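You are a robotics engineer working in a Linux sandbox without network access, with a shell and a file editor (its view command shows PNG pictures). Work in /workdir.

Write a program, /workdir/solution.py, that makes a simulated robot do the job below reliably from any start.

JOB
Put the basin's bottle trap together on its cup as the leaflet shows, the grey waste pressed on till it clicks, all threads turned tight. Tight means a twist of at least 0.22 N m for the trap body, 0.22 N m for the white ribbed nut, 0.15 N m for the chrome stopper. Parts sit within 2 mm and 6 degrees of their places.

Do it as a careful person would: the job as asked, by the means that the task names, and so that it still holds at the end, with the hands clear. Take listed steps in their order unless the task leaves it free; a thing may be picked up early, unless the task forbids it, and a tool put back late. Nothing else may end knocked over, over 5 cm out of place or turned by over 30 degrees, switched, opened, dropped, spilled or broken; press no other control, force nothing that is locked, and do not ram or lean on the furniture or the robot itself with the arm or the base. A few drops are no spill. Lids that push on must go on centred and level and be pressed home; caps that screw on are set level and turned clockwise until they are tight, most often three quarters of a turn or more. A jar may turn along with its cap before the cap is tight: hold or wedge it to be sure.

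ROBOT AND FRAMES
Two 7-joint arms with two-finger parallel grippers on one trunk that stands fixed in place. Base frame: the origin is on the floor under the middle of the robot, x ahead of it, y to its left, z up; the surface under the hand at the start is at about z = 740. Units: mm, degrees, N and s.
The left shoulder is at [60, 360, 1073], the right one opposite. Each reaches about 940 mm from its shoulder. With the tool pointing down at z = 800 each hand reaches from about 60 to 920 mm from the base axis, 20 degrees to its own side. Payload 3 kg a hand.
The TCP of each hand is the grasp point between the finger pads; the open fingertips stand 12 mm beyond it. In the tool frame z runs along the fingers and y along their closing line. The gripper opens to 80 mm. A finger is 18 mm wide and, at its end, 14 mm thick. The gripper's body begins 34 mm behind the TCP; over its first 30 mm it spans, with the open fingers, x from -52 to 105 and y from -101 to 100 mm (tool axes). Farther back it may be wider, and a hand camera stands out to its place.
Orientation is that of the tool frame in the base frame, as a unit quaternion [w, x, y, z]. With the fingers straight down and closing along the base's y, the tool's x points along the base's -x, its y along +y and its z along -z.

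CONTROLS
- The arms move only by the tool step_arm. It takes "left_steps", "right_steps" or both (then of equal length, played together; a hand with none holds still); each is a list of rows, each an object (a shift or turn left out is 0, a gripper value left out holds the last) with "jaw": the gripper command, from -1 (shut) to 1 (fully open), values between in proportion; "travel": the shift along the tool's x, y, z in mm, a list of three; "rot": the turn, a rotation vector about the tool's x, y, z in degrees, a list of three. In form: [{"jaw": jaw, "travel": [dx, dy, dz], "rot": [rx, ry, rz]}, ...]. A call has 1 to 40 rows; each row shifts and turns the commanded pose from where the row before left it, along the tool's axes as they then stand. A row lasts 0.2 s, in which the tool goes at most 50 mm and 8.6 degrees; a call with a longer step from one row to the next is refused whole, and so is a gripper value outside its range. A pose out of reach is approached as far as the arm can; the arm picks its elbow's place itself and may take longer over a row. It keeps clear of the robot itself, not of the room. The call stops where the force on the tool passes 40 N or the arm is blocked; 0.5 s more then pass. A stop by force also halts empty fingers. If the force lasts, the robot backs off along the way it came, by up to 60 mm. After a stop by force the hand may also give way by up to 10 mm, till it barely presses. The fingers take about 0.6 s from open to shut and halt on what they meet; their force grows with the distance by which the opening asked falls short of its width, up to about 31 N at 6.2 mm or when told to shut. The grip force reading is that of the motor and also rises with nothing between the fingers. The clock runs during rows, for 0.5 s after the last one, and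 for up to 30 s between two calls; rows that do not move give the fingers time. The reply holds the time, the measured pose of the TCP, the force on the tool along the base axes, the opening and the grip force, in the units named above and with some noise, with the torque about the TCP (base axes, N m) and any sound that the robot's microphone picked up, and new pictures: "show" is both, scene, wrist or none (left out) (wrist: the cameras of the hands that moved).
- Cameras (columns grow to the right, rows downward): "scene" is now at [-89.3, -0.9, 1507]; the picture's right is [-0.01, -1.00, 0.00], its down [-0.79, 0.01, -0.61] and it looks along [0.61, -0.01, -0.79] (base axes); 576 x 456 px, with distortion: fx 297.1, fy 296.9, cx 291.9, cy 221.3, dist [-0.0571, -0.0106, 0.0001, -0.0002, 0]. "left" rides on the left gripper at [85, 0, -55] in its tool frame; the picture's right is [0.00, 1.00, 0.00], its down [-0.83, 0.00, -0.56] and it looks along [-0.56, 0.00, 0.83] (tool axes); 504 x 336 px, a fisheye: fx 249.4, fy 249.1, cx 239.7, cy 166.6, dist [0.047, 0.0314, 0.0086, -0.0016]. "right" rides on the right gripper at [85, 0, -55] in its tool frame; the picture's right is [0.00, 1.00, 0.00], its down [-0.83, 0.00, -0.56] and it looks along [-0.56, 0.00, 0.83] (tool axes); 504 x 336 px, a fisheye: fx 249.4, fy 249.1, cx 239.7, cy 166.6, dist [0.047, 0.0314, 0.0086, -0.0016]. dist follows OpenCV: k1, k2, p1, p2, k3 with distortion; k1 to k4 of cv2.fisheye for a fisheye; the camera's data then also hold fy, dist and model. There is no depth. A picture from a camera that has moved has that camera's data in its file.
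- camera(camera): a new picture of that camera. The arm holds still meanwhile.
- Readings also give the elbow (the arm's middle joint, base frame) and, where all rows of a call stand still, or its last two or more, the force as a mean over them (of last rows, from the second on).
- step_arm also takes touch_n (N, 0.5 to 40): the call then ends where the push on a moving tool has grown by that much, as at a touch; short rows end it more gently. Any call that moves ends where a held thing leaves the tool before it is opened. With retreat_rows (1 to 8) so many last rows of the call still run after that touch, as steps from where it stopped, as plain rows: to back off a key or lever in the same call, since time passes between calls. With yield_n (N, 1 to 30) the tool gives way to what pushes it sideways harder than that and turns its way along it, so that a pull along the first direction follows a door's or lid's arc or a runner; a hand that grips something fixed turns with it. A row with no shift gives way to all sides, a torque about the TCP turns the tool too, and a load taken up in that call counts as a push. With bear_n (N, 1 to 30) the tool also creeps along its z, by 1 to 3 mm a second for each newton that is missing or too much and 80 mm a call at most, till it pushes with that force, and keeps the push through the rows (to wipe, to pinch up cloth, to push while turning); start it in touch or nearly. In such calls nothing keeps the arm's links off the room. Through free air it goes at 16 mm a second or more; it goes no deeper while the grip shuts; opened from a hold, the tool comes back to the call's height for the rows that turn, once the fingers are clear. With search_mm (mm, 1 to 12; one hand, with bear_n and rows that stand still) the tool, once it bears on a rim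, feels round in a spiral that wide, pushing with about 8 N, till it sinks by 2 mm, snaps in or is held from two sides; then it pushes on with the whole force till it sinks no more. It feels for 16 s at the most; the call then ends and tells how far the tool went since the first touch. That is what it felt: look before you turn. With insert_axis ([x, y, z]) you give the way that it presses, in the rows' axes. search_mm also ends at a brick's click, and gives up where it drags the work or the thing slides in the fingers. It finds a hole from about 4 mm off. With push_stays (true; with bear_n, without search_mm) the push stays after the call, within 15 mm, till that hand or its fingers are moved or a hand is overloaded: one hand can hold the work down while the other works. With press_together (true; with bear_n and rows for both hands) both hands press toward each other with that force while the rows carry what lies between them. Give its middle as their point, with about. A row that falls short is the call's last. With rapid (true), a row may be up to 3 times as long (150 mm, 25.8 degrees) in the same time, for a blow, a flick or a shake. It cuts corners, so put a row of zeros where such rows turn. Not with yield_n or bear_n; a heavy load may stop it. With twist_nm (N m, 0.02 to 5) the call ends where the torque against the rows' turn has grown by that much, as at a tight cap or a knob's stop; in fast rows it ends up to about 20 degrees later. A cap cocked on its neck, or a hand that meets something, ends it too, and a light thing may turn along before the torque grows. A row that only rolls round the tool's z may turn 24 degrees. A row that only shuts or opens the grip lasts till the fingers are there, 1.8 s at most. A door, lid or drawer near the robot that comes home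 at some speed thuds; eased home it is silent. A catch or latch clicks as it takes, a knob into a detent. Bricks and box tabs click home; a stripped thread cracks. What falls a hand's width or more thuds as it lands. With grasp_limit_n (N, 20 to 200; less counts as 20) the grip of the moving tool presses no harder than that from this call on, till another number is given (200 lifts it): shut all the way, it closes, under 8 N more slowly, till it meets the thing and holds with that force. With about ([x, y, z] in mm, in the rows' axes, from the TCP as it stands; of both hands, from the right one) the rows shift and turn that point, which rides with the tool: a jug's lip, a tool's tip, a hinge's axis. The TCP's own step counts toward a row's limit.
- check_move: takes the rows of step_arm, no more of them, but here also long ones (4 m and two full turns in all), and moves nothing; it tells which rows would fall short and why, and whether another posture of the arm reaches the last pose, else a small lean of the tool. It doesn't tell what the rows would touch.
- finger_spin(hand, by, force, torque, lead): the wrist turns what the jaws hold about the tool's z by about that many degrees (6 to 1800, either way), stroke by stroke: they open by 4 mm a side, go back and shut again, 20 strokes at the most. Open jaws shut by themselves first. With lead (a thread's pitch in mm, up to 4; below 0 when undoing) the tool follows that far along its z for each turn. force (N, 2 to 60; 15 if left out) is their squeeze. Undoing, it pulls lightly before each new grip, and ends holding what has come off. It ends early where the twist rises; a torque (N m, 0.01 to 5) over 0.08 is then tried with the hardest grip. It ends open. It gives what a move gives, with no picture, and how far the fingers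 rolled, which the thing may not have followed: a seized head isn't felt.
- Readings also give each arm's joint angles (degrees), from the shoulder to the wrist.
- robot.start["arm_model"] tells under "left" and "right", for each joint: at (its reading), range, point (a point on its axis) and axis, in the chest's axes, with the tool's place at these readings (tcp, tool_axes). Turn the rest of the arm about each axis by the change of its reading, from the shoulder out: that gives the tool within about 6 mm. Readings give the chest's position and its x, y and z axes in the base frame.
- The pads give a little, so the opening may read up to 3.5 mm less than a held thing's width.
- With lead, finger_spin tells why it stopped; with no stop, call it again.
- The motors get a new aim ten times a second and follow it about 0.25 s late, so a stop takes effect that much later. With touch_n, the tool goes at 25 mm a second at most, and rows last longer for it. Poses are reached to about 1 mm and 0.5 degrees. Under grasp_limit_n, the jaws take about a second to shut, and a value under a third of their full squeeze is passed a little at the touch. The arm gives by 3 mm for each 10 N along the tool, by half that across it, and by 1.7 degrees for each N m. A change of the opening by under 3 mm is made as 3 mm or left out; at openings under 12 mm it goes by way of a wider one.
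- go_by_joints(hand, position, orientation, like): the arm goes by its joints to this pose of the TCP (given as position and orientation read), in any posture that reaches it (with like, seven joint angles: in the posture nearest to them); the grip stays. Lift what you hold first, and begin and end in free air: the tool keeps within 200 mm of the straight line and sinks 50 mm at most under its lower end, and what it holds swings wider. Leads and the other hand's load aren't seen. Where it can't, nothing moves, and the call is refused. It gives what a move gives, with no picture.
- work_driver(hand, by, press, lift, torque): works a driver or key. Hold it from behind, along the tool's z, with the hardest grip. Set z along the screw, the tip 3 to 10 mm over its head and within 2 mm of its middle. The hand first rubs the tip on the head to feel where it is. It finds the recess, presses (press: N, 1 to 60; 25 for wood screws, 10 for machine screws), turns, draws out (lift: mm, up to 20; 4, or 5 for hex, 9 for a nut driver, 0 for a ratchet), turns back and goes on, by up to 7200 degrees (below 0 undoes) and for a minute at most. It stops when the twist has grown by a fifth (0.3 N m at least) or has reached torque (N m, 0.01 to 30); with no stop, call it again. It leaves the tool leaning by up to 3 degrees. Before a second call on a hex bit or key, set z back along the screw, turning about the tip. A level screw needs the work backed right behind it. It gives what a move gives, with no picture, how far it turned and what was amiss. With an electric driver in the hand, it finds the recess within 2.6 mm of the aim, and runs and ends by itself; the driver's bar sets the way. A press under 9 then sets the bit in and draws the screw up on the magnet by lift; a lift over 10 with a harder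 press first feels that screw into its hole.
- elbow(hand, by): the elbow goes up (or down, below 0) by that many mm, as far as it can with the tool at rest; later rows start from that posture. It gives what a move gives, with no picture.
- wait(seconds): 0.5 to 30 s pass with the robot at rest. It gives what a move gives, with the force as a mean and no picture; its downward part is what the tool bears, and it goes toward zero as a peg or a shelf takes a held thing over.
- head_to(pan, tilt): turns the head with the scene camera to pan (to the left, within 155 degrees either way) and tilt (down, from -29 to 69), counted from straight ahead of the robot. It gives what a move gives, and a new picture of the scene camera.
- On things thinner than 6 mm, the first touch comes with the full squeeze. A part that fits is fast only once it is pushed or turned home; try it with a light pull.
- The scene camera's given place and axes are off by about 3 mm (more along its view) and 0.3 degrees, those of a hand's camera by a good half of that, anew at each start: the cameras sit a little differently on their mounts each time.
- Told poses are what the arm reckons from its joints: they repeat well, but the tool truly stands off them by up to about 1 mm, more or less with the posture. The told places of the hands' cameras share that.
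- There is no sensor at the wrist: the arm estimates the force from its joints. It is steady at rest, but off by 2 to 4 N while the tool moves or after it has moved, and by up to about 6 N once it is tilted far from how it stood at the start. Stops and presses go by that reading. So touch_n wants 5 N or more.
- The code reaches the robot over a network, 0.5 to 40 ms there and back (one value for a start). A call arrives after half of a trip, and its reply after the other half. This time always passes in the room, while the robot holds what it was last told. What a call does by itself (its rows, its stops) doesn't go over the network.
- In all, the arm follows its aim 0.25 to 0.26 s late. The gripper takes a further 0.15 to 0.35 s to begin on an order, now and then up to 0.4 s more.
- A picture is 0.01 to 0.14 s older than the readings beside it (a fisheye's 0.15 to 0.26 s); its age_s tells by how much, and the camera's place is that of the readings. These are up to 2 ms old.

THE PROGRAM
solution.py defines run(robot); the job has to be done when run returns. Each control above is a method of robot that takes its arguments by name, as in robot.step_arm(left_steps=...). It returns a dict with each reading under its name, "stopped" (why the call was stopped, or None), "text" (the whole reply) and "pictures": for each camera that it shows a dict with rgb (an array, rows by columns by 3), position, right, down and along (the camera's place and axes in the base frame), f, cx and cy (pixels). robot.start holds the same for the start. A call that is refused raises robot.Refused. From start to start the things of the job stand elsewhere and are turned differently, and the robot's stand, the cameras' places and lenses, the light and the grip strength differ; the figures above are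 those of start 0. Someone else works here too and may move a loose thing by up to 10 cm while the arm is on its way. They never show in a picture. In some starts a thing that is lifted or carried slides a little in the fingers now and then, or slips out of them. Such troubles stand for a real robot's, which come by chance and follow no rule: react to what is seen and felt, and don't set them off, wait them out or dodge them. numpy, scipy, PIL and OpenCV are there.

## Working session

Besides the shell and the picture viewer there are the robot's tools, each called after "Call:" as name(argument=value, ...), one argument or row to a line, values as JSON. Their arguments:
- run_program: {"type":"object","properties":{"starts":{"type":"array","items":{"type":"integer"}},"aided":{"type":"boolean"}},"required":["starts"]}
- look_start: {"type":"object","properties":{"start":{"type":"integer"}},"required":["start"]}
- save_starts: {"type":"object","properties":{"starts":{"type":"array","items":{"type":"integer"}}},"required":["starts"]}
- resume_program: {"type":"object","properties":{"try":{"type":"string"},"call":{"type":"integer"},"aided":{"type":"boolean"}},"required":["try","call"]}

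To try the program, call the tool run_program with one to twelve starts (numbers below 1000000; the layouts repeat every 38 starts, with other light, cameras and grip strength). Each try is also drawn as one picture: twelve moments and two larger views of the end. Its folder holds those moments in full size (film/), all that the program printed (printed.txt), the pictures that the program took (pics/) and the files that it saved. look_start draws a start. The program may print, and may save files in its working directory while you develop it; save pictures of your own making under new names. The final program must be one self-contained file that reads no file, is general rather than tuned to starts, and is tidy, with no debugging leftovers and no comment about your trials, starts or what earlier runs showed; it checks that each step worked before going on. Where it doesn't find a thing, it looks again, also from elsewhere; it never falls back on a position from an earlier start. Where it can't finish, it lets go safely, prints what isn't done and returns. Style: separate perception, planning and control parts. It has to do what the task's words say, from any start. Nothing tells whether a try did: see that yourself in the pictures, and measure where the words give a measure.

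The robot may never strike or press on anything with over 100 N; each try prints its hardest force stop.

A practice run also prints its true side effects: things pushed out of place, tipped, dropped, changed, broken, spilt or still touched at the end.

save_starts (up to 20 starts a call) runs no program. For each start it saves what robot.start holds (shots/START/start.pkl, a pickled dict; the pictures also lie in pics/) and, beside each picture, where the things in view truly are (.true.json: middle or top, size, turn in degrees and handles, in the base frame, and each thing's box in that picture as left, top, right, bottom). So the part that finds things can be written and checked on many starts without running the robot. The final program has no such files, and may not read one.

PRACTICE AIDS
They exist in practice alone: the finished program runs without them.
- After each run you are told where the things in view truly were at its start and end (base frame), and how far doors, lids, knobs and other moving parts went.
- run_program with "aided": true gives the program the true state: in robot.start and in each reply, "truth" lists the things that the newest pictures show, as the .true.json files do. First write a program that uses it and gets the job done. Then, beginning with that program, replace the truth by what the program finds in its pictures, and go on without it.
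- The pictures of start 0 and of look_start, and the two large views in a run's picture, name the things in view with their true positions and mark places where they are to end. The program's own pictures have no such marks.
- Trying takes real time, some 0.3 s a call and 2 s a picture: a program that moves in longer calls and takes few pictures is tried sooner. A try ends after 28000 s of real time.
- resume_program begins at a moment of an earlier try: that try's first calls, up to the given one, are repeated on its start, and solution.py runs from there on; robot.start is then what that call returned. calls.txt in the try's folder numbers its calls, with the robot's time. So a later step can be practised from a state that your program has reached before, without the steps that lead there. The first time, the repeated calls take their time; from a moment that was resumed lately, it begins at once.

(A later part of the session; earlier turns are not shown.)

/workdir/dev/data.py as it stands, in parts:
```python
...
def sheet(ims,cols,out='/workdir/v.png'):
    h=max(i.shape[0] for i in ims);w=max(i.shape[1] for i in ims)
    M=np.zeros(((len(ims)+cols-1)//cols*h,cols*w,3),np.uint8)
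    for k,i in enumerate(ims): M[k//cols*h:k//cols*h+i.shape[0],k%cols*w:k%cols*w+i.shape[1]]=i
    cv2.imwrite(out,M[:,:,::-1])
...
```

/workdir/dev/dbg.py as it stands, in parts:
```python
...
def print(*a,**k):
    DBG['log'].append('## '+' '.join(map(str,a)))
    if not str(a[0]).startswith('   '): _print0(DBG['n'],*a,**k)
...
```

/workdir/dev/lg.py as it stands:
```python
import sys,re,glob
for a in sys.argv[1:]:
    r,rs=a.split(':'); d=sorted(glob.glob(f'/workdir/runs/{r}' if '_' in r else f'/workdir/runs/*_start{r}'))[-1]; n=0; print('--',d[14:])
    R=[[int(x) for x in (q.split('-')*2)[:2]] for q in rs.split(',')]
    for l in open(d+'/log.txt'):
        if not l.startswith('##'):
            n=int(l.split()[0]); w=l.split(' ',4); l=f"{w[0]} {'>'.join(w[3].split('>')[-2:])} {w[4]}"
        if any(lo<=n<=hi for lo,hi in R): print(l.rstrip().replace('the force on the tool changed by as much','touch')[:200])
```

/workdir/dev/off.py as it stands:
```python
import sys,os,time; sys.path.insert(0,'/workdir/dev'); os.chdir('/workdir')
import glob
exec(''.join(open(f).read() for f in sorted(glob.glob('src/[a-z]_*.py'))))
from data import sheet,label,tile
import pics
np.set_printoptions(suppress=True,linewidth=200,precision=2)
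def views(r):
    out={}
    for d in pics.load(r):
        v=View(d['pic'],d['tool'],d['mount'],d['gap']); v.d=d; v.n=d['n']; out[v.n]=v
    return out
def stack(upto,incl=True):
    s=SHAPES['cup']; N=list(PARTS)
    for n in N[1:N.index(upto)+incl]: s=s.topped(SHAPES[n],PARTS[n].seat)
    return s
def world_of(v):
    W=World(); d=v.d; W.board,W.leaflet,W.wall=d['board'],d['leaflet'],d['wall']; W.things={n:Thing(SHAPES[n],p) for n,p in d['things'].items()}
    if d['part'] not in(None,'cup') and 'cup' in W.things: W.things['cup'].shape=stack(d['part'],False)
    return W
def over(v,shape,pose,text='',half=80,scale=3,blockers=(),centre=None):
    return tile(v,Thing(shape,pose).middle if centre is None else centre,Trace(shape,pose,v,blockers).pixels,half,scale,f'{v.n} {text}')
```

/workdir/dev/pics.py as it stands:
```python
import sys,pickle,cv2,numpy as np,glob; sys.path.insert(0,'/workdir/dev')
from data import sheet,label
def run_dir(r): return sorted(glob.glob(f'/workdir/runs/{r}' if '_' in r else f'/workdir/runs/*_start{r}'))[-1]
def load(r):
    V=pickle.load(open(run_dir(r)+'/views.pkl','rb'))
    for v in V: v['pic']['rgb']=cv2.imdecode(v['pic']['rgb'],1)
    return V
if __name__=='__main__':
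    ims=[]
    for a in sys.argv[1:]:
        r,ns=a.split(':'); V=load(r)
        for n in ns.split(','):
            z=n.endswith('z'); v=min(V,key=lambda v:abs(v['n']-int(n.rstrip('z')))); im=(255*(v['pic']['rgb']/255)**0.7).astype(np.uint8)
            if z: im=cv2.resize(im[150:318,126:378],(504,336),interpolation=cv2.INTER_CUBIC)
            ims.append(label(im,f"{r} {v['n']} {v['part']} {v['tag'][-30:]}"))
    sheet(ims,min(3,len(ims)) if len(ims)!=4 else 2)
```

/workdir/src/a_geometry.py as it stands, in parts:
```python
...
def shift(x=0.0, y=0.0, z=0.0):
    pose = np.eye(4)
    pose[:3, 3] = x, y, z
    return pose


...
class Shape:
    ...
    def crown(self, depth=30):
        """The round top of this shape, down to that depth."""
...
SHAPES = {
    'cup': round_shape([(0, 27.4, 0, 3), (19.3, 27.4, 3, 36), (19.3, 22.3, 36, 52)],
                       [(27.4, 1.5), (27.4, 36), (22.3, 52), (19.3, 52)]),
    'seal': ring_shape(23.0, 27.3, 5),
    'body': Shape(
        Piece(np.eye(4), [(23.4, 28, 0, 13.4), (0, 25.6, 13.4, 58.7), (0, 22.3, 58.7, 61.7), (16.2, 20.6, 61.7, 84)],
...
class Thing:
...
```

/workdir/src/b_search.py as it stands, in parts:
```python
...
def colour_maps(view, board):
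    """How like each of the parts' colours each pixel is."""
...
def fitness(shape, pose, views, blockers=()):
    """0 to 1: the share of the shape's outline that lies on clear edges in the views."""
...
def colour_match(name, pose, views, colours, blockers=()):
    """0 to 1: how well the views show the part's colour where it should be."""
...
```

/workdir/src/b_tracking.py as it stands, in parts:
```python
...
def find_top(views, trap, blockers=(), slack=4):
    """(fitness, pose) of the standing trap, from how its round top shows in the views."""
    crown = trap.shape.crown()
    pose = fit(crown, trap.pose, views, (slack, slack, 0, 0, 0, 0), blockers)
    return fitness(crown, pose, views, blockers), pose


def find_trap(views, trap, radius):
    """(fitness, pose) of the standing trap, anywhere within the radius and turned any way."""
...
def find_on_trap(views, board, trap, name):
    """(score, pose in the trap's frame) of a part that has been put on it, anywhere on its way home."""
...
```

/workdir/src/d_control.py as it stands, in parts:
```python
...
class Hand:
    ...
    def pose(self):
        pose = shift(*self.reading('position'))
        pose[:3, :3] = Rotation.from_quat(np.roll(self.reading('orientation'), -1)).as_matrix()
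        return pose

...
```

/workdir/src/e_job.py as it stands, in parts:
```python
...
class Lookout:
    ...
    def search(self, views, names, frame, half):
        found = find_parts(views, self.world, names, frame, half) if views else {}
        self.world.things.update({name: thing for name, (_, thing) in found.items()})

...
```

Call:
run_program(
  starts=[0,7,12,18,19,31],
  aided=true,
)

```text
start 0: the program ran to its end; ended at 514 s after 292 calls; force stops 0; side effects: none; picture: runs/045_start0/film.png
truly, at the start (base frame, mm): trap cup middle [539.0, -2.0, 776.0], turned -110.0 degrees; red seal middle [440.0, 163.0, 760.0], turned -84.0 degrees; chrome pipe middle [354.0, 48.0, 786.0], turned 3.0 degrees; blue washer middle [464.0, -305.0, 754.0], turned 38.0 degrees; black gasket middle [619.0, -231.0, 761.0], turned -84.0 degrees; chrome strainer middle [579.0, 98.0, 756.0], turned 99.0 degrees; trap body middle [421.0, 367.0, 767.0], turned 9.0 degrees; white ribbed nut middle [466.0, 247.0, 761.0], turned -176.0 degrees; grey waste middle [638.0, -52.0, 775.0], turned -110.0 degrees; chrome stopper middle [529.0, -144.0, 762.0], turned 76.0 degrees; trap leaflet middle [854.0, -34.0, 873.0], turned -85.0 degrees; trap parts board middle [524.0, 21.0, 749.0], turned -84.0 degrees
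truly, at the end (base frame, mm): trap cup middle [440.0, -12.0, 776.0], turned 84.0 degrees; red seal middle [440.0, -12.0, 788.0], turned 57.0 degrees; chrome pipe middle [441.0, -12.0, 877.0], turned 67.0 degrees; blue washer middle [464.0, -305.0, 754.0], turned 38.0 degrees; black gasket middle [619.0, -231.0, 761.0], turned -84.0 degrees; chrome strainer middle [579.0, 98.0, 756.0], turned 99.0 degrees; trap body middle [431.0, 0.0, 833.0], turned 127.0 degrees; white ribbed nut middle [467.0, 247.0, 761.0], turned -176.0 degrees; grey waste middle [638.0, -52.0, 775.0], turned -110.0 degrees; chrome stopper middle [529.0, -144.0, 762.0], turned 76.0 degrees; trap parts board middle [524.0, 21.0, 749.0], turned -84.0 degrees; trap leaflet middle [854.0, -34.0, 873.0], turned -85.0 degrees
275 While fitting the blue washer: no free way for the left hand.
280 While fitting the blue washer: no free way for the left hand.
286 While fitting the blue washer: no free way for the left hand.
292 While fitting the blue washer: no free way for the left hand.
292 Trouble the blue washer could not be fitted
calls 292 pictures 65 cpu 49

start 7: the program ran to its end; ended at 933 s after 532 calls; force stops 0; side effects: none; picture: runs/045_start7/film.png
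truly, at the start (base frame, mm): trap cup middle [659.0, -43.0, 776.0], turned 99.0 degrees; red seal middle [604.0, 65.0, 760.0], turned -91.0 degrees; chrome pipe middle [632.0, -239.0, 796.0], turned -38.0 degrees; blue washer middle [730.0, -45.0, 754.0], turned 66.0 degrees; black gasket middle [736.0, -347.0, 761.0], turned -91.0 degrees; chrome strainer middle [827.0, -280.0, 747.0], turned 143.0 degrees; trap body middle [641.0, 236.0, 774.0], turned -29.0 degrees; white ribbed nut middle [526.0, 75.0, 759.0], turned -91.0 degrees; grey waste middle [558.0, -378.0, 775.0], turned -87.0 degrees; chrome stopper middle [570.0, -200.0, 762.0], turned 30.0 degrees
truly, at the end (base frame, mm): trap cup middle [594.0, -74.0, 776.0], turned 21.0 degrees; red seal middle [595.0, -74.0, 788.0], turned -29.0 degrees; chrome pipe middle [594.0, -73.0, 877.0], turned 0.0 degrees; blue washer middle [594.0, -73.0, 879.0], turned 78.0 degrees; black gasket middle [737.0, -347.0, 761.0], turned -91.0 degrees; chrome strainer middle [828.0, -280.0, 747.0], turned 143.0 degrees; trap body middle [604.0, -62.0, 833.0], turned 49.0 degrees; white ribbed nut middle [594.0, -74.0, 877.0], turned -62.0 degrees; grey waste middle [558.0, -378.0, 775.0], turned -87.0 degrees; chrome stopper middle [570.0, -200.0, 762.0], turned 30.0 degrees; trap parts board middle [671.0, -86.0, 749.0], turned -91.0 degrees
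144 While fitting the trap body: the left hand fell 25 mm short.
388 While fitting the white ribbed nut: the right hand fell 259 mm short.
434 While fitting the white ribbed nut: no free way for the right hand.
480 While fitting the white ribbed nut: no free way for the right hand.
532 While fitting the white ribbed nut: no free way for the right hand.
532 Trouble the white ribbed nut could not be fitted
calls 532 pictures 102 cpu 58

start 12: the program ran to its end; ended at 1589 s after 875 calls; force stops 0; side effects: none; picture: runs/045_start12/film.png
truly, at the start (base frame, mm): trap cup middle [550.0, 117.0, 776.0], turned 42.0 degrees; red seal middle [456.0, 295.0, 760.0], turned -80.0 degrees; chrome pipe middle [551.0, -168.0, 796.0], turned -117.0 degrees; blue washer middle [436.0, 55.0, 754.0], turned 78.0 degrees; black gasket middle [663.0, -86.0, 761.0], turned -80.0 degrees; chrome strainer middle [650.0, 21.0, 756.0], turned -27.0 degrees; trap body middle [561.0, 499.0, 771.0], turned 48.0 degrees; white ribbed nut middle [597.0, 270.0, 761.0], turned -179.0 degrees; grey waste middle [470.0, -92.0, 775.0], turned -112.0 degrees; chrome stopper middle [424.0, 172.0, 762.0], turned -132.0 degrees; trap parts board middle [550.0, 159.0, 749.0], turned -80.0 degrees; trap leaflet middle [887.0, 166.0, 873.0], turned -67.0 degrees
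truly, at the end (base frame, mm): trap cup middle [565.0, 144.0, 776.0], turned 43.0 degrees; red seal middle [565.0, 145.0, 788.0], turned -70.0 degrees; chrome pipe middle [565.0, 144.0, 877.0], turned 107.0 degrees; black gasket middle [380.0, 519.0, 743.0], turned 26.0 degrees; chrome strainer middle [650.0, 21.0, 756.0], turned -27.0 degrees; trap body middle [571.0, 158.0, 833.0], turned 67.0 degrees; white ribbed nut middle [565.0, 144.0, 877.0], turned -92.0 degrees; grey waste middle [565.0, 144.0, 930.0], turned -47.0 degrees; chrome stopper middle [425.0, 172.0, 762.0], turned -132.0 degrees; trap parts board middle [551.0, 159.0, 749.0], turned -80.0 degrees
truly, parts that move: entrance handle turns from 0 (shut) to 35 (open) degrees: -0 at the start, -0 to -0 on the way, -0 at the end
171 While fitting the red seal: the red seal does not go home.
265 While fitting the red seal: the red seal is not on the trap.
476 While fitting the blue washer: the blue washer caught on the rim.
609 While fitting the white ribbed nut: no free way for the right hand.
647 While fitting the white ribbed nut: no free way for the right hand.
673 While fitting the white ribbed nut: no free way for the right hand.
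785 While fitting the black gasket: the fingers shut to 32 mm on the black gasket.
805 An overview is left out: neither hand can get a view.
805 An overview is left out: neither hand can get a view.
805 An overview is left out: neither hand can get a view.
851 While fitting the black gasket: no free way for the left hand.
863 While fitting the black gasket: no free way for the left hand.
875 While fitting the black gasket: no free way for the left hand.
875 Trouble the black gasket could not be fitted
calls 875 pictures 181 cpu 119

start 18: the program ran to its end; ended at 1213 s after 680 calls; force stops 1, the hardest at 99 N; side effects: none; picture: runs/045_start18/film.png
truly, at the start (base frame, mm): trap cup middle [630.0, 103.0, 776.0], turned -154.0 degrees; red seal middle [537.0, 177.0, 760.0], turned -90.0 degrees; chrome pipe middle [731.0, -165.0, 796.0], turned 159.0 degrees; blue washer middle [686.0, -68.0, 754.0], turned 12.0 degrees; black gasket middle [677.0, -233.0, 761.0], turned -90.0 degrees; chrome strainer middle [627.0, 191.0, 756.0], turned 51.0 degrees; trap body middle [527.0, 348.0, 774.0], turned 152.0 degrees; white ribbed nut middle [487.0, 49.0, 761.0], turned -69.0 degrees; grey waste middle [524.0, -203.0, 775.0], turned 89.0 degrees; chrome stopper middle [729.0, 274.0, 762.0], turned -37.0 degrees; trap parts board middle [607.0, 27.0, 749.0], turned -90.0 degrees
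truly, at the end (base frame, mm): trap cup middle [682.0, 252.0, 776.0], turned 35.0 degrees; red seal middle [682.0, 253.0, 788.0], turned 68.0 degrees; chrome pipe middle [682.0, 252.0, 877.0], turned 104.0 degrees; black gasket middle [682.0, 252.0, 937.0], turned -109.0 degrees; chrome strainer middle [682.0, 252.0, 938.0], turned -53.0 degrees; trap body middle [671.0, 263.0, 833.0], turned 138.0 degrees; white ribbed nut middle [682.0, 252.0, 877.0], turned 143.0 degrees; grey waste middle [682.0, 252.0, 930.0], turned 61.0 degrees; chrome stopper middle [798.0, 84.0, 752.0], turned -81.0 degrees; trap leaflet middle [907.0, -20.0, 873.0], turned -94.0 degrees; trap parts board middle [607.0, 27.0, 749.0], turned -90.0 degrees
382 While fitting the white ribbed nut: the right hand fell 40 mm short.
650 While fitting the chrome stopper: the top of the trap cannot be made out.
653 While fitting the chrome stopper: the left hand was stopped: stopped in row 5 (left hand): the force on the tool passed its limit at 99 N (the readings are from after the stop); the commanded pose is now the measured one.
667 While fitting the chrome stopper: the trap is not standing where it can be seen.
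680 While fitting the chrome stopper: the trap is not standing where it can be seen.
680 Trouble the chrome stopper could not be fitted
calls 680 pictures 139 cpu 91

start 19: the program ran to its end; ended at 371 s after 197 calls; force stops 0; side effects: none; picture: runs/045_start19/film.png
truly, at the start (base frame, mm): trap cup middle [507.0, -123.0, 776.0], turned -65.0 degrees; red seal middle [500.0, 5.0, 760.0], turned -101.0 degrees; chrome pipe middle [428.0, -410.0, 796.0], turned -110.0 degrees; blue washer middle [389.0, -465.0, 754.0], turned 130.0 degrees; black gasket middle [560.0, -424.0, 761.0], turned -101.0 degrees; chrome strainer middle [618.0, 51.0, 756.0], turned 163.0 degrees; trap body middle [678.0, -208.0, 771.0], turned -69.0 degrees; white ribbed nut middle [418.0, 48.0, 757.0], turned -51.0 degrees; grey waste middle [501.0, -294.0, 775.0], turned 167.0 degrees; chrome stopper middle [421.0, -169.0, 762.0], turned -117.0 degrees; trap parts board middle [541.0, -156.0, 749.0], turned -101.0 degrees; trap leaflet middle [906.0, -260.0, 873.0], turned -119.0 degrees
truly, at the end (base frame, mm): trap cup middle [558.0, -121.0, 776.0], turned -56.0 degrees; red seal middle [553.0, -115.0, 809.0], turned -149.0 degrees; chrome pipe middle [428.0, -410.0, 796.0], turned -110.0 degrees; blue washer middle [389.0, -465.0, 754.0], turned 130.0 degrees; black gasket middle [560.0, -424.0, 761.0], turned -101.0 degrees; chrome strainer middle [618.0, 51.0, 756.0], turned 163.0 degrees; trap body middle [678.0, -208.0, 771.0], turned -69.0 degrees; white ribbed nut middle [418.0, 48.0, 757.0], turned -51.0 degrees; grey waste middle [501.0, -294.0, 775.0], turned 167.0 degrees; chrome stopper middle [421.0, -169.0, 762.0], turned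 -117.0 degrees; trap parts board middle [541.0, -156.0, 749.0], turned -101.0 degrees; trap leaflet middle [906.0, -260.0, 873.0], turned -119.0 degrees
truly, parts that move: entrance handle turns from 0 (shut) to 35 (open) degrees: -0 at the start, -0 to -0 on the way, -0 at the end
62 While fitting the red seal: the right hand was stopped: stopped in row 1 (right hand): the held thing left the tool; the commanded pose is now the measured one.
86 An overview is left out: neither hand can get a view.
86 An overview is left out: neither hand can get a view.
86 An overview is left out: neither hand can get a view.
126 While fitting the red seal: the red seal is nowhere to be seen.
144 An overview is left out: neither hand can get a view.
144 An overview is left out: neither hand can get a view.
144 An overview is left out: neither hand can get a view.
184 While fitting the red seal: the red seal is nowhere to be seen.
197 While fitting the red seal: the left hand was stopped: stopped in row 5 (left hand): the held thing left the tool; the commanded pose is now the measured one.
197 Trouble the red seal could not be fitted
calls 197 pictures 71 cpu 80

start 31: the program ran to its end; ended at 516 s after 289 calls; force stops 0; side effects: none; picture: runs/045_start31/film.png
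truly, at the start (base frame, mm): trap cup middle [618.0, 28.0, 776.0], turned 138.0 degrees; red seal middle [553.0, 143.0, 760.0], turned -87.0 degrees; chrome pipe middle [771.0, -111.0, 796.0], turned 73.0 degrees; blue washer middle [474.0, 15.0, 750.0], turned -123.0 degrees; black gasket middle [715.0, -259.0, 761.0], turned -87.0 degrees; chrome strainer middle [622.0, -153.0, 756.0], turned 101.0 degrees; trap body middle [647.0, 325.0, 774.0], turned -43.0 degrees; white ribbed nut middle [752.0, 97.0, 761.0], turned 0.0 degrees; grey waste middle [584.0, -305.0, 775.0], turned -167.0 degrees; chrome stopper middle [638.0, 124.0, 762.0], turned -160.0 degrees; trap parts board middle [631.0, -3.0, 749.0], turned -87.0 degrees
truly, at the end (base frame, mm): trap cup middle [647.0, -25.0, 776.0], turned -127.0 degrees; red seal middle [646.0, -24.0, 788.0], turned -36.0 degrees; chrome pipe middle [646.0, -25.0, 877.0], turned 131.0 degrees; blue washer middle [556.0, -80.0, 754.0], turned -130.0 degrees; black gasket middle [715.0, -259.0, 761.0], turned -87.0 degrees; chrome strainer middle [622.0, -153.0, 756.0], turned 101.0 degrees; trap body middle [633.0, -17.0, 833.0], turned 150.0 degrees; white ribbed nut middle [752.0, 97.0, 761.0], turned 0.0 degrees; grey waste middle [584.0, -305.0, 775.0], turned -167.0 degrees; chrome stopper middle [638.0, 124.0, 762.0], turned -160.0 degrees; trap parts board middle [631.0, -3.0, 749.0], turned -87.0 degrees; trap leaflet middle [962.0, -31.0, 873.0], turned -92.0 degrees
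271 While fitting the blue washer: the right hand was stopped: stopped in row 4 (right hand): the held thing left the tool; the commanded pose is now the measured one.
277 While fitting the blue washer: neither hand can get a view.
283 While fitting the blue washer: neither hand can get a view.
289 While fitting the blue washer: neither hand can get a view.
289 Trouble the blue washer could not be fitted
calls 289 pictures 66 cpu 49
```

```bash
cd /workdir
cat > dev/sm.py <<'E'
import sys,re,glob
pat=sys.argv[1]
for r in sys.argv[2:]:
    d=sorted(glob.glob(f'/workdir/runs/{r}' if '_' in r else f'/workdir/runs/*_start{r}'))[-1]; out=[]; n=0
    for l in open(d+'/log.txt'):
        if not l.startswith('##'): n=l.split()[0]
        elif re.search(pat,l): out.append(f"{n}:"+re.sub(r'\[ ','[',re.sub(r'\s+',' ',l[2:].strip()))[:150])
    print('--',d[14:],' | '.join(out))
E
python dev/sm.py "landed|slant|inspect|press |pushed|hold |twists|refused|While" 18 12; python dev/lg.py 18:640-656 | cut -c1-150
```

```text
-- 045_start18 69:landed seal -0.3 [-0.4 0.2] | 70:slant [0.1 0.1 -0.2] [-1.3 0.9] | 76:inspect seal 0.76 [1.2 0.3 14.3] 1.0 | 82:press seal 37 11.2 | 87:inspect seal 0.73 [-0.3 -0.3 11.1] 0.5 | 93:press seal 47 0.2 | 98:inspect seal 0.57 [-0.1 -0.3 -0.4] 6.7 | 103:press seal 47 -0.1 | 108:inspect seal 0.55 [-0.3 -0.4 -0.6] 6.7 | 115:press seal 47 0.0 | 120:inspect seal 0.53 [0.4 0.5 -1.1] 6.3 | 125:press seal 47 0.2 | 130:inspect seal 0.47 [-0. 0.4 0.7] 1.3 | 171:landed body -0.3 [0.5 -0. ] | 179:inspect body 0.65 [-0.1 -0.3 3.9] 0.3 | 220:inspect body 0.62 [-0.2 0.8 -0.6] 0.4 | 225:hold 50 70 0.4 [-2. -2. 88.] [0.58 0.8 -0.12] | 243:twists [0. 0.31 0.31 0.5 0.46 0.33 0.45 0.58] [0. 0.2 0.3 0.4 0.45 0.4 0.64 0.71] | 256:inspect body 0.68 [0.6 0.7 -0.8] 0.5 | 281:landed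 pipe -0.7 [-0. -0.1] | 287:inspect pipe 0.6 [-1.3 0.7 0.1] 0.7 | 294:press pipe 14 0.4 | 299:inspect pipe 0.59 [-0.9 -0.1 -0. ] 0.1 | 335:landed washer 0.9 [0.1 0.9] | 336:slant [-0.4 -0.1 -0.3] [1.3 1.1] | 342:inspect washer 0.65 [-0.4 -0.2 1.1] 0.5 | 347:press washer 34.5 0.3 | 352:inspect washer 0.61 [-0.2 -0.1 0.7] 1.4 | 378:landed nut 0.1 [0.3 -0.1] | 382:While fitting the white ribbed nut: the right hand fell 40 mm short. | 390:inspect nut 0.4 [0.3 0.2 5.6] 0.9 | 434:inspect nut 0.46 [0. -0.3 -0.4] 1.1 | 439:hold -49 45 2.2 [0. 3. 95.] [-0.1 -0.99 -0.12] | 454:twists [0. 0.1 0.3 0.33 0.45 0.73] [0. 0.24 0.31 0.34 0.49 0.57] | 466:inspect nut 0.42 [-0.1 -0.4 -0.9] 1.1 | 501:landed waste -3.5 [0.5 0.5] | 502:pushed waste 0.2 | 508:inspect waste 0.51 [-0.2 -0.2 0.3] 0.6 | 515:press waste 43 0.3 | 520:inspect waste 0.62 [0.6 0.5 -0.3] 0.3 | 546:landed gasket -1.5 [0.3 -0. ] | 547:pushed gasket 0.7 | 553:inspect gasket 0.59 [-0.2 0.1 -0.2] 0.5 | 560:press gasket 33 0.3 | 565:inspect gasket 0.7 [0.2 0.4 -0.3] 0.3 | 593:landed strainer -3.9 [0.9 -0.1] | 599:inspect strainer 0.46 [-0.2 -0.2 0.5] 0.9 | 606:press strainer 24 0.3 | 611:inspect strainer 0.76 [1.1 -0. -2.1] 1.3 | 635:landed stopper 1.6 [-0. 0.6] | 650:While fitting the chrome stopper: the top of the trap cannot be made out. | 653:While fitting the chrome stopper: the left hand was stopped: stopped in row 5 (left hand): the force on the tool passed its limit at 99 N (the reading | 667:While fitting the chrome stopper: the trap is not standing where it can be seen. | 680:While fitting the chrome stopper: the trap is not standing where it can be seen.
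-- 045_start12 64:landed seal -0.1 [0.2 0.1] | 65:slant [0.2 0.2 -0.3] [-0.5 -0.4] | 71:inspect seal 0.74 [0.3 0.2 14.2] 0.2 | 77:press seal 37 11.5 | 82:inspect seal 0.74 [0.8 -0.3 10.7] 0.2 | 88:press seal 47 0.3 | 93:inspect seal 0.46 [-0.9 1. -1.3] 8.3 | 104:press seal 47 -0.3 | 109:inspect seal 0.57 [-0.8 0. -1.3] 7.8 | 118:press seal 47 0.3 | 123:inspect seal 0.48 [-0.8 0.8 -0.8] 7.8 | 138:press seal 47 -0.4 | 143:inspect seal 0.61 [1. -0.3 -1.8] 6.5 | 152:press seal 47 0.2 | 157:inspect seal 0.52 [1.2 -0.7 -1.3] 7.5 | 166:press seal 47 -0.5 | 171:inspect seal 0.58 [0.5 0.8 -1.3] 7.1 | 171:While fitting the red seal: the red seal does not go home. | 177:inspect seal 0.55 [0.3 -0.5 -1.3] 2.9 | 190:press seal 47 0.3 | 195:inspect seal 0.5 [-0.2 -1.3 -0.8] 8.4 | 204:press seal 47 -0.3 | 209:inspect seal 0.64 [-0.1 -1. -1.8] 6.2 | 218:press seal 47 0.2 | 223:inspect seal 0.42 [0.9 0.3 -0.7] 8.1 | 228:press seal 47 0.2 | 233:inspect seal 0.46 [-0.4 1.3 -1.2] 7.8 | 246:press seal 47 -0.3 | 251:inspect seal 0.57 [0.9 -0.2 -1. ] 8.4 | 260:press seal 47 0.3 | 265:inspect seal 0.38 [-0.9 0.5 -1.2] 8.2 | 265:While fitting the red seal: the red seal is not on the trap. | 271:inspect seal 0.44 [-0.4 -1.1 -1.1] 7.3 | 280:press seal 47 -0.5 | 285:inspect seal 0.58 [-0.2 -0.9 -1.5] 7.0 | 294:press seal 47 0.4 | 299:inspect seal 0.49 [-0.2 1. 0.6] 1.4 | 340:landed body -0.7 [-0.4 0. ] | 347:inspect body 0.7 [0.1 0.5 3.4] 0.2 | 382:inspect body 0.69 [-0.3 1.1 -0.7] 0.7 | 387:hold -10 45 0.3 [1. -3. 70.] [-0.45 0.88 -0.12] | 399:twists [0. 0.5 0.71] [0. 0.48 0.64] | 411:inspect body 0.68 [-0.6 0.9 -0.8] 0.6 | 428:landed pipe -0.5 [0.5 0.2] | 434:inspect pipe 0.75 [-0.8 -0.2 -0.6] 0.2 | 442:press pipe 14 0.4 | 447:inspect pipe 0.79 [0.3 -1.4 -0.4] 0.6 | 474:landed washer -0.5 [0.2 1.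 ] | 475:slant [-0. -0.2 -1.3] [2. 3.1] | 476:While fitting the blue washer: the blue washer caught on the rim. | 488:inspect washer 0.07 [0.4 -0.1 2. ] 2.8 | 509:landed washer 0.9 [0.7 0.5] | 510:slant [-0.4 -0.2 0.1] [2. 0.6] | 516:inspect washer 0.65 [-0. -0.6 -0.1] 1.1 | 521:press washer 34.5 0.5 | 526:inspect washer 0.65 [0.2 -0.7 0.3] 1.7 | 558:landed nut -0.2 [-0.1 0.3] | 565:inspect nut 0.58 [0.1 -0. 3.4] 0.3 | 602:inspect nut 0.55 [-0. 0.2 -1.3] 0.5 | 607:hold -80 45 0.8 [-3. -1. 70.] [0.95 0.31 -0. ] | 609:While fitting the white ribbed nut: no free way for the right hand. | 616:inspect nut 0.61 [-0.1 0.1 -1.1] 0.4 | 636:inspect nut 0.53 [0. -0.2 -1. ] 0.6 | 645:hold -61 45 0.1 [-3. -0. 95.] [0.99 0.1 -0. ] | 647:While fitting the white ribbed nut: no free way for the right hand. | 654:inspect nut 0.6 [0.3 -0. -1.2] 0.2 | 666:inspect nut 0.55 [-0.1 -0.1 -0.9] 0.3 | 671:hold -61 45 0.1 [-3. -0. 95.] [0.99 0.1 -0. ] | 673:While fitting the white ribbed nut: no free way for the right hand. | 680:inspect nut 0.6 [0. -0.2 -0.9] 0.6 | 698:inspect nut 0.51 [-0.4 -0.2 -1.4] 0.8 | 703:hold 48 45 0.0 [-1. -3. 111.] [0.35 0.91 -0.24] | 717:twists [0. 0.25 0.21 0.46 0.78] [0. 0.24 0.39 0.56 0.6 ] | 729:inspect nut 0.63 [-0.2 0.1 -1. ] 0.4 | 749:landed waste -4.9 [0.4 -0.2] | 750:pushed waste -1.0 | 756:inspect waste 0.67 [-0.4 -0.5 -0.5] 0.3 | 768:press waste 43 -0.2 | 773:inspect waste 0.66 [-0.3 -0.4 -0.4] 0.0 | 785:While fitting the black gasket: the fingers shut to 32 mm on the black gasket. | 791:inspect gasket 0.22 [-1. -0.4 6.2] 33.0 | 851:While fitting the black gasket: no free way for the left hand. | 857:inspect gasket 0.15 [0.3 0.2 0.2] 2.5 | 863:While fitting the black gasket: no free way for the left hand. | 869:inspect gasket 0.14 [-0.1 -0.2 -1. ] 30.8 | 875:While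 fitting the black gasket: no free way for the left hand.
-- 045_start18
640 travel>swing l [666.8 17.2 1060.7] F[-0.7 -0.7 -3.3] Tz0.08 g35.2/31 q97
641 swing>move l [666.9 16.7 1020.4] F[-0.5 -0.2 -2.1] Tz0.07 g35.2/31 q98
642 look_at>look l [666.9 16.7 1020.4] F[-0.4 -0.2 -2.2] Tz0.06 g35.2/31 q98 |stopper [669, 20] z[994, 1028] t14 y52 |cup [690, 59] z[794, 863] t14 y1
643 travel>swing l [646.2 93.4 1020.9] F[-0.4 -2.1 -3.0] Tz0.0 g35.2/32 q-7
644 look_at>look l [646.2 93.3 1020.6] F[-0.4 -2.1 -3.0] Tz0.01 g35.2/31 q-7 |stopper [649, 93] z[994, 1028] t14 y-38 |cup [687, 71] z[794, 863] t14 y
## find_trap 0.26 at[697.   65.8] d[2.3 0.5] yaw 51
645 travel>swing l [716.4 109.4 995.2] F[-0.5 -0.7 -3.0] Tz0.11 g35.2/31 q86
646 take_aim>look l [716.3 109.5 994.9] F[-0.5 -0.7 -3.0] Tz0.13 g35.2/32 q86 |stopper [717, 110] z[973, 997] t1 y58 |cup [717, 109] z[771, 824] t1 y1
## find_load d[0. 0. 0.] at[ 3.5 -0.  19.7] lean 2.7 fit 0.42
## find_top 0.19 at[698.7  67.1] d[1.7 1.3]
647 travel>swing l [647.9 37.6 1020.6] F[0.9 0.5 -3.5] Tz0.08 g35.2/31 q71
648 look_at>look l [648.2 37.6 1020.5] F[0.5 0.5 -3.5] Tz-0.01 g35.2/31 q71 |stopper [651, 40] z[995, 1028] t13 y22 |cup [688, 62] z[794, 863] t13 y74
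649 travel>swing l [669.0 114.6 1020.0] F[-0.6 -2.5 -3.0] Tz-0.02 g35.2/31 q-48
650 look_at>look l [669.1 114.5 1020.1] F[-0.5 -2.2 -3.8] Tz-0.03 g35.2/31 q-49 |stopper [671, 113] z[994, 1027] t14 y-68 |cup [693, 75] z[794, 863] t
## find_trap 0.29 at[698.5  64.7] d[ 1.4 -1.1] yaw 12
## While fitting the chrome stopper: the top of the trap cannot be made out.
651 rise>move l [669.4 114.9 1040.7] F[-1.4 -0.2 -6.3] Tz-0.1 g35.2/31 q-49
652 travel>swing l [661.8 228.6 1015.0] F[-0.6 -0.8 -4.0] Tz0.1 g35.2/31 q2
653 swing>move l [666.9 227.8 956.9] F[-1.7 -0.7 2.7] Tz0.02 g21.4/31 q3 STOP the force on the tool passed its limit a
## While fitting the chrome stopper: the left hand was stopped: stopped in row 5 (left hand): the force on the tool passed its limit at 99 N (the read
654 free_hand>set_gap l [666.8 228.0 957.1] F[-1.0 -0.7 -1.3] Tz0.03 g33.4/0 q2
655 free_hand>feel l [662.7 228.0 1010.7] F[0.3 -1.9 -0.5] Tz0.07 g33.8/1 q3
## BEGIN stopper cpu 75
656 travel>swing l [649.7 92.8 1020.8] F[-1.3 -1.0 -2.2] Tz0.05 g33.8/1 q-7
```

```bash
cd /workdir && grep -h HEARD runs/045*/log.txt | cut -c1-170 | head; python dev/lg.py 7:140-144,384-388 18:378-382 12:780-785,607-609 19:58-63 31:268-272 0:271-275 | cut -c1-165
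```

```text
750 1355s waste put_on>press>feel l [564.2 144.6 933.4] F[1.7 1.7 0.2] Tz-0.15 g54.1/36 q-21 STOP the force on the tool changed by as much HEARD snap
808 1455s gasket fetch>pick>locate>overviews>look_at>choose>park>set_gap l [380.3 520.0 1150.2] F[1.7 0.8 0.4] Tz-0.1 g80.0/0 q-26 HEARD thud, thud
502 887s waste put_on>press>feel r [693.8 68.6 933.8] F[-1.3 0.3 -0.4] Tz0.18 g54.9/30 q-46 STOP the force on the tool changed by as much HEARD snap
668 1190s stopper free_hands>free_hand>set_gap l [726.7 113.1 1020.5] F[-1.4 -2.0 -0.7] Tz-0.07 g45.8/0 q-108 HEARD thud
271 486s washer put_on>lower>bring_over>align r [631.3 -14.2 945.7] F[-0.5 1.3 1.7] Tz0.28 g0.4/0 q-22 STOP the held thing left the tool; the comman HEARD thud
-- 045_start7
140 swing>move l [722.9 168.1 882.9] F[1.7 -0.1 -1.3] Tz-0.15 g40.0/39 q-134
141 rise>move l [722.4 167.8 848.3] F[1.7 0.3 -1.7] Tz0.02 g40.0/39 q-136
142 press>feel l [721.9 167.7 829.0] F[2.5 -0.9 -0.9] Tz-0.14 g40.0/38 q-136 STOP touch
143 let_go>set_gap l [721.9 167.7 828.9] F[2.2 -0.8 -0.7] Tz-0.13 g57.2/0 q-136
144 set_down>move l [737.8 181.8 850.9] F[2.7 0.4 -0.1] Tz-0.17 g57.2/0 q-132
## While fitting the trap body: the left hand fell 25 mm short.
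384 press>feel r [592.5 -70.4 898.7] F[1.1 0.1 0.6] Tz-0.14 g49.9/38 q90 STOP touch
##    landed nut 0.2 [-0.2  0.4]
385 put_on>stroke r [592.6 -73.2 897.7] F[2.1 -0.6 6.7] Tz-0.12 g49.7/39 q119
386 let_go>set_gap r [592.7 -73.2 897.8] F[1.0 -0.2 0.6] Tz-0.16 g65.5/0 q119
387 rise>move r [591.7 -73.2 949.8] F[0.9 -0.1 0.9] Tz0.04 g65.5/0 q119
388 swing>move r [591.9 -74.0 950.5] F[2.0 -0.3 0.7] Tz-0.13 g65.5/0 q118
## While fitting the white ribbed nut: the right hand fell 259 mm short.
-- 045_start18
378 press>feel r [693.8 65.6 897.9] F[-1.6 -1.1 1.1] Tz-0.05 g49.9/30 q87 STOP touch
##    landed nut 0.1 [ 0.3 -0.1]
379 put_on>stroke r [694.0 66.2 897.3] F[1.3 -0.1 6.0] Tz0.0 g49.8/30 q119
380 let_go>set_gap r [693.9 66.1 897.3] F[0.0 -0.1 0.7] Tz-0.02 g65.8/0 q119
381 rise>move r [693.3 66.5 948.1] F[-1.0 -0.6 -0.1] Tz0.05 g65.8/0 q119
382 swing>move r [693.7 66.4 948.4] F[-1.1 -0.3 0.1] Tz0.01 g65.8/0 q119
## While fitting the white ribbed nut: the right hand fell 40 mm short.
-- 045_start12
607 come_round>feel l [563.9 144.9 891.4] F[0.4 0.6 0.7] Tz0.01 g65.9/0 q-20
##    hold -80 45 0.8 [-3. -1. 70.] [ 0.95  0.31 -0.  ]
608 tighten l [563.9 144.9 891.6] F[0.3 0.3 0.4] Tz-0.11 g65.9/0 q58
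609 grip>set_gap l [563.7 144.5 891.6] F[-0.2 0.0 0.5] Tz-0.13 g49.8/36 q58
## While fitting the white ribbed nut: no free way for the right hand.
780 travel>swing l [663.7 -84.8 864.8] F[1.2 0.8 0.0] Tz-0.23 g68.2/0 q-72
781 swing>move l [663.4 -85.2 825.4] F[0.0 0.2 0.9] Tz-0.03 g68.2/0 q-72
782 pick>look l [663.3 -85.1 825.5] F[-0.1 0.4 0.4] Tz-0.03 g68.2/0 q-72 |gasket [663, -86] z[758, 764] t0 y-80 |cup [565, 144] z[750, 802] t0 y43
783 pick>move l [663.2 -85.4 805.1] F[1.8 1.8 1.3] Tz-0.18 g68.2/0 q-72
784 pick>feel l [662.9 -85.7 770.1] F[-1.3 0.4 1.3] Tz-0.14 g68.2/0 q-72
785 grip>set_gap l [662.8 -85.2 770.2] F[-0.6 -1.6 1.8] Tz-0.12 g31.9/0 q-72 STOP the held thing left the tool; the comman
## While fitting the black gasket: the fingers shut to 32 mm on the black gasket.
-- 045_start19
58 bring_over>align r [538.2 -106.3 818.2] F[-0.5 -0.7 0.7] Tz0.07 g4.9/18 q-22
59 align>move r [535.6 -101.3 828.4] F[0.2 0.3 -1.1] Tz-0.05 g4.9/19 q-21
60 bring_over>align r [537.9 -105.7 818.9] F[0.1 0.2 1.4] Tz0.1 g4.9/18 q-22
61 align>move r [535.2 -102.2 828.9] F[1.5 1.9 1.2] Tz0.11 g4.9/0 q-21
62 bring_over>align r [535.3 -101.8 827.3] F[1.1 1.2 0.7] Tz0.0 g0.0/0 q-21 STOP the held thing left the tool; the comman
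## While fitting the red seal: the right hand was stopped: stopped in row 1 (right hand): the held thing left the tool; the commanded pose is now the measured one.
63 free_hand>set_gap r [535.3 -101.9 827.4] F[1.0 1.1 0.8] Tz-0.01 g12.1/0 q-21
-- 045_start31
268 align>move r [628.7 -10.6 954.7] F[1.4 1.0 -0.2] Tz-0.12 g5.2/18 q-21
269 bring_over>align r [631.5 -14.5 944.0] F[0.3 1.3 1.8] Tz0.11 g5.2/17 q-22
270 align>move r [628.6 -10.4 954.1] F[-0.1 0.4 1.1] Tz-0.04 g5.2/18 q-21
271 bring_over>align r [631.3 -14.2 945.7] F[-0.5 1.3 1.7] Tz0.28 g0.4/0 q-22 STOP the held thing left the tool; the comman HEARD thud
## While fitting the blue washer: the right hand was stopped: stopped in row 4 (right hand): the held thing left the tool; the commanded pose is now the measured one
272 free_hand>set_gap r [631.3 -14.3 945.7] F[-0.5 1.6 1.8] Tz0.27 g12.6/0 q-22
-- 045_start0
271 travel>swing r [480.5 -295.8 847.9] F[2.1 -0.2 -0.8] Tz-0.11 g13.6/0 q-193
272 look_at>look r [480.5 -295.9 847.9] F[1.9 0.1 -1.0] Tz-0.09 g13.6/0 q-193 |washer [464, -305] z[750, 759] t0 y38 |cup [440, -12] z[750, 802] t0 y84
## study_part 0.64 at[ 463.8 -304.8  753.7] tilt 1
273 park>swing r [380.2 -400.5 1150.3] F[-0.8 1.5 -1.8] Tz-0.09 g13.6/0 q-7
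274 park>set_gap r [380.3 -400.5 1150.2] F[-0.7 1.4 -1.8] Tz-0.1 g79.9/0 q-7
275 pick>set_gap l [380.0 520.0 1149.8] F[-1.0 -0.8 0.8] Tz0.04 g16.3/0 q-26
## While fitting the blue washer: no free way for the left hand.
```

```bash
cd /workdir && python dev/sm.py "aligned" 18 31 | sed 's/aligned //g' | cut -c1-1000; python dev/lg.py 12:472-475,508-510 18:532-548,634-636 | grep -v "align>move\|swing" | cut -c1-165; python - <<'E'
import pickle,numpy as np
S=pickle.load(open('/workdir/runs/045_start0/states.pkl','rb')); s=list(S.values())[0]['start']['arm_model']
for h in s: print(h,s[h]['range'],s[h]['axis'][6]) if isinstance(s[h],dict) else 0
E
```

```text
-- 045_start18 68:4 [-0.3 -0. ] [-0.4 0.2] | 81:0 [-0.22 -0.08] [0. 0.] | 92:0 [-0.27 0.2 ] [0. 0.] | 102:0 [0.11 -0.27] [0. 0.] | 114:1 [-0.36 -0.02] [-0.4 0.5] | 124:0 [-0.12 0.08] [0. 0.] | 170:3 [0.04 0.26] [0.1 -0.7] | 188:3 [0.53 0.21] [-0.9 -0.9] | 224:0 [0.19 0.17] [0. 0.] | 280:1 [0.13 0.13] [-0.2 -0.7] | 293:1 [0.05 0.19] [0.4 -0.6] | 334:7 [-0.44 0.11] [-0.1 -1.1] | 346:0 [0.02 0.16] [0. 0.] | 377:2 [0.16 0.21] [0.2 -0.7] | 394:0 [-0.23 0.01] [0. 0.] | 438:0 [0.12 -0.23] [0. 0.] | 500:7 [0.87 0.14] [-2. -0.3] | 514:0 [-0.28 0.19] [0. 0.] | 542:0 [-0.08 0.2 ] [0. 0.] | 545:0 [0.1 0.09] [0. 0.] | 559:0 [-0.19 0.23] [0. 0.] | 592:2 [-0.13 -0.11] [-0.7 0.3] | 605:1 [0.02 0.02] [-0.7 0.6] | 634:2 [0.2 0.08] [0.4 0.6]
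-- 045_start31 60:0 [0.07 -0.09] [0. 0.] | 73:0 [0.1 -0.15] [0. 0.] | 88:0 [-0.24 0.16] [0. 0.] | 132:0 [0.05 0.12] [0. 0.] | 144:0 [-0.03 0.39] [0. 0.] | 180:0 [-0.33 -0.15] [0. 0.] | 229:1 [-0.13 0.02] [-0.4 0.2] | 240:0 [-0.15 -0.12] [0. 0.]
-- 045_start12
473 bring_over>align r [544.6 147.3 945.2] F[0.7 0.3 2.8] Tz0.22 g5.1/22 q-20
##    aligned 3 [ 0.2  -0.24] [-0.3 -0.2]
474 press>feel r [544.4 148.4 938.3] F[0.0 -0.1 3.8] Tz0.12 g5.3/23 q-20 STOP touch
##    landed washer -0.5 [0.2 1. ]
475 lower>look r [544.5 147.4 938.8] F[-0.4 -0.2 3.0] Tz0.12 g5.3/22 q-20 |washer [560, 141] z[923, 932] t1 y84 |cup [563, 143] z[750, 802] t0 y133
##    slant [-0.  -0.2 -1.3] [2.  3.1]
508 bring_over>align r [547.3 149.6 941.9] F[0.0 0.5 2.5] Tz0.17 g5.1/22 q-19
##    aligned 1 [-0.06 -0.18] [-0.4 -0.3]
509 press>feel r [547.6 150.3 936.2] F[0.1 0.6 3.1] Tz0.1 g5.1/22 q-19 STOP touch
##    landed washer 0.9 [0.7 0.5]
510 lower>look r [547.6 150.1 937.0] F[0.0 0.6 3.2] Tz0.1 g5.1/22 q-19 |washer [563, 143] z[920, 930] t1 y136 |cup [563, 143] z[750, 802] t0 y133
##    slant [-0.4 -0.2  0.1] [2.  0.6]
-- 045_start18
532 pick>look r [675.4 -233.2 825.1] F[0.3 0.0 0.3] Tz0.04 g68.0/0 q-9 |gasket [677, -233] z[758, 764] t0 y-90 |cup [694, 68] z[750, 802] t0 y115
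533 pick>move r [676.5 -233.0 805.7] F[-1.5 1.2 1.1] Tz0.07 g68.0/0 q-9
534 pick>feel r [676.3 -233.3 770.9] F[-0.6 0.6 1.8] Tz0.18 g68.0/0 q-8
535 grip>set_gap r [676.3 -233.4 771.1] F[-0.7 0.6 2.1] Tz0.15 g33.8/6 q-8
536 pick>look r [675.6 -233.2 825.4] F[-1.8 0.5 -0.6] Tz-0.02 g33.8/6 q-9 |gasket [676, -233] z[812, 819] t0 y-91 |cup [694, 68] z[750, 802] t0 y115
539 take_aim>look r [697.3 112.6 985.4] F[0.0 -0.9 0.4] Tz0.04 g33.8/6 q-47 |gasket [697, 114] z[972, 979] t1 y-28 |cup [694, 68] z[750, 802] t0 y115
## find_top 0.57 at[693.5  67.5] d[ 0.6 -0.5]
540 take_aim>move r [693.2 68.4 985.8] F[-0.9 1.4 -0.3] Tz0.18 g33.8/6 q-49
542 bring_over>align r [693.4 67.7 954.7] F[-1.0 0.3 0.7] Tz0.04 g54.1/31 q-49
##    aligned 0 [-0.08  0.2 ] [0. 0.]
543 lower>look r [693.4 67.7 954.8] F[-1.1 0.2 0.7] Tz0.05 g54.1/31 q-49 |gasket [693, 69] z[941, 948] t0 y-28 |cup [694, 68] z[750, 802] t0 y115
## find_load d[-0.6 -0.  -0. ] at[-0.5 -0.  12.7] lean 0.0 fit 0.41
545 bring_over>align r [693.5 67.0 953.6] F[0.5 1.1 1.0] Tz-0.04 g54.1/31 q-49
##    aligned 0 [0.1  0.09] [0. 0.]
546 press>feel r [693.7 66.9 949.2] F[0.8 0.8 1.7] Tz-0.03 g54.1/31 q-49 STOP touch
##    landed gasket -1.5 [ 0.3 -0. ]
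547 press>feel r [693.9 67.1 947.4] F[0.8 -0.5 3.2] Tz0.06 g54.1/31 q-49 STOP touch
##    pushed gasket 0.7
548 let_go>set_gap r [693.9 67.1 947.4] F[0.8 -0.4 2.6] Tz0.05 g68.1/0 q-49
634 bring_over>align l [695.7 67.9 977.9] F[0.0 0.2 0.9] Tz-0.12 g35.2/31 q96
##    aligned 2 [0.2  0.08] [0.4 0.6]
635 press>feel l [695.5 68.4 973.5] F[-1.2 0.1 0.9] Tz-0.02 g35.2/31 q96 STOP touch
##    landed stopper 1.6 [-0.   0.6]
636 rise>move l [695.0 68.6 992.6] F[-1.0 -0.9 -2.5] Tz0.0 g35.2/31 q96
left [[-164.0, 164.0], [-99.0, 99.0], [-164.0, 164.0], [6.0, 174.0], [-164.0, 164.0], [-33.0, 179.0], [-209.0, 119.0]] [-0.0001, 0.0, 1.0]
right [[-164.0, 164.0], [-99.0, 99.0], [-164.0, 164.0], [6.0, 174.0], [-164.0, 164.0], [-33.0, 179.0], [-209.0, 119.0]] [0.0006, -0.0002, -1.0]
```

```bash
cd /workdir && export OMP_NUM_THREADS=1 OPENBLAS_NUM_THREADS=1; python - <<'E'
exec(open('dev/off.py').read())
ims=[]
for r in ('0','7','12','18','19','31'):
    V=views('045_start'+r); out=[]
    for n,v in V.items():
        if v.d['tag'].endswith('take_aim') and n<640+200*(r=='12'):
            W=world_of(v); t=W.things['cup']; L=Thing(SHAPES[v.d['part']],v.tool@v.d['load'])
            s,p=find_top([v],t,[L]); tr=np.array(v.d['truth']['cup']['centre'])
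            out.append(f"{n} {v.d['part'][:4]} {s:.2f} {((p[:3,3]-tr)@v.tool[:3,:2]).round(1)} pre{((t.pose[:3,3]-tr)@v.tool[:3,:2]).round(1)}")
            if r=='12' and v.d['part']=='washer': ims+=[over(v,t.shape.crown(),p,'top',52,3,[L],t.pose[:3,3]+170*Z)]
    print(r,' | '.join(out))
    if r=='12':
        for n in (93,):
            a,b=[V[k] for k in V if k<=n][-2:]; W=world_of(b); t=W.things['cup']; s,t.pose=find_trap([a,b],t,14)
            s,p=find_on_trap([a,b],W.board,t,'seal'); print(s,fitness(SHAPES['seal'],t.pose@shift(z=36),[a,b],[t]),colour_match('seal',t.pose@shift(z=36),[a,b],{v:colour_maps(v,W.board) for v in (a,b)},[t]))
            ims+=[over(a,SHAPES['seal'],t.pose@p,'fit',52,3,[t]),over(a,SHAPES['seal'],t.pose@shift(z=36),'seat',52,3,[t])]
    if r=='18':
        for n,nm in ((434,'nut'),(611,'strainer')):
            a,b=[V[k] for k in V if k<=n][-2:]; W=world_of(b); t=W.things['cup']; s,t.pose=find_trap([a,b],t,14)
            s,p=find_on_trap([a,b],W.board,t,nm)
            ims+=[over(v,SHAPES[nm],t.pose@p,'fit',52,3,[t]) for v in (a,b)]
sheet(ims,4)
E
```

```text
0 57 seal 0.54 [0.2 0.5] pre[0.1 0.3] | 137 body 0.70 [-1.   0.1] pre[-0.6 -0.1] | 233 pipe 0.50 [-0.  -0.7] pre[ 0.4 -0.5]
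7 58 seal 0.50 [-0.2  0.5] pre[-0.2  0.4] | 164 body 0.65 [-0.5 -0.5] pre[-0.2 -0.6] | 285 pipe 0.59 [-0.4 -0.8] pre[-0.6 -0.3] | 323 wash 0.59 [-0.5 -0.1] pre[-0.4 -0.1] | 372 nut 0.55 [-0.7  0.6] pre[-1.3  0.5]
12 60 seal 0.59 [ 0.3 -0.2] pre[ 0.3 -0.1] | 334 body 0.67 [-0.5  0.5] pre[-0.4  0.4] | 424 pipe 0.67 [ 0.3 -0.4] pre[0.4 0.4] | 464 wash 0.51 [0.1 0.4] pre[ 0.3 -0.2] | 503 wash 0.50 [0.3 0.1] pre[0.3 0.3] | 548 nut 0.69 [ 0.6 -0.5] pre[ 0.4 -0.4] | 745 wast 0.63 [1.2 0.1] pre[0.7 0.4]
0.46319546858148924 0.36157470625621957 0.4379988292191127
18 57 seal 0.62 [ 0.4 -0.5] pre[-0.  -0.6] | 161 body 0.70 [1.5 0.1] pre[1.3 0.5] | 275 pipe 0.55 [-0.3 -0.1] pre[0.5 0.1] | 317 wash 0.46 [-0.3 -0.2] pre[-0.4  0.2] | 370 nut 0.44 [0.1 0.8] pre[-0.3 -0.2] | 483 wast 0.37 [-0.1 -0.1] pre[-0.   0.5] | 539 gask 0.57 [0.7 0.5] pre[0.3 1.2] | 585 stra 0.67 [-0.5 -0.9] pre[-0.3 -1.2] | 627 stop 0.51 [ 2.8 -0.6] pre[1.5 0. ] | 639 stop 0.16 [48.2  1.8] pre[51.3  0.2]
19 55 seal 0.58 [ 0.2 -0.8] pre[-0.  -0.7]
31 57 seal 0.56 [0.  0.1] pre[0.  0.1] | 129 body 0.66 [-0.9 -0.4] pre[ 0.2 -0.1] | 224 pipe 0.53 [0.2 0.8] pre[-0.4  0.2] | 264 wash 0.55 [-1. -0.] pre[-1.4 -0. ]
```

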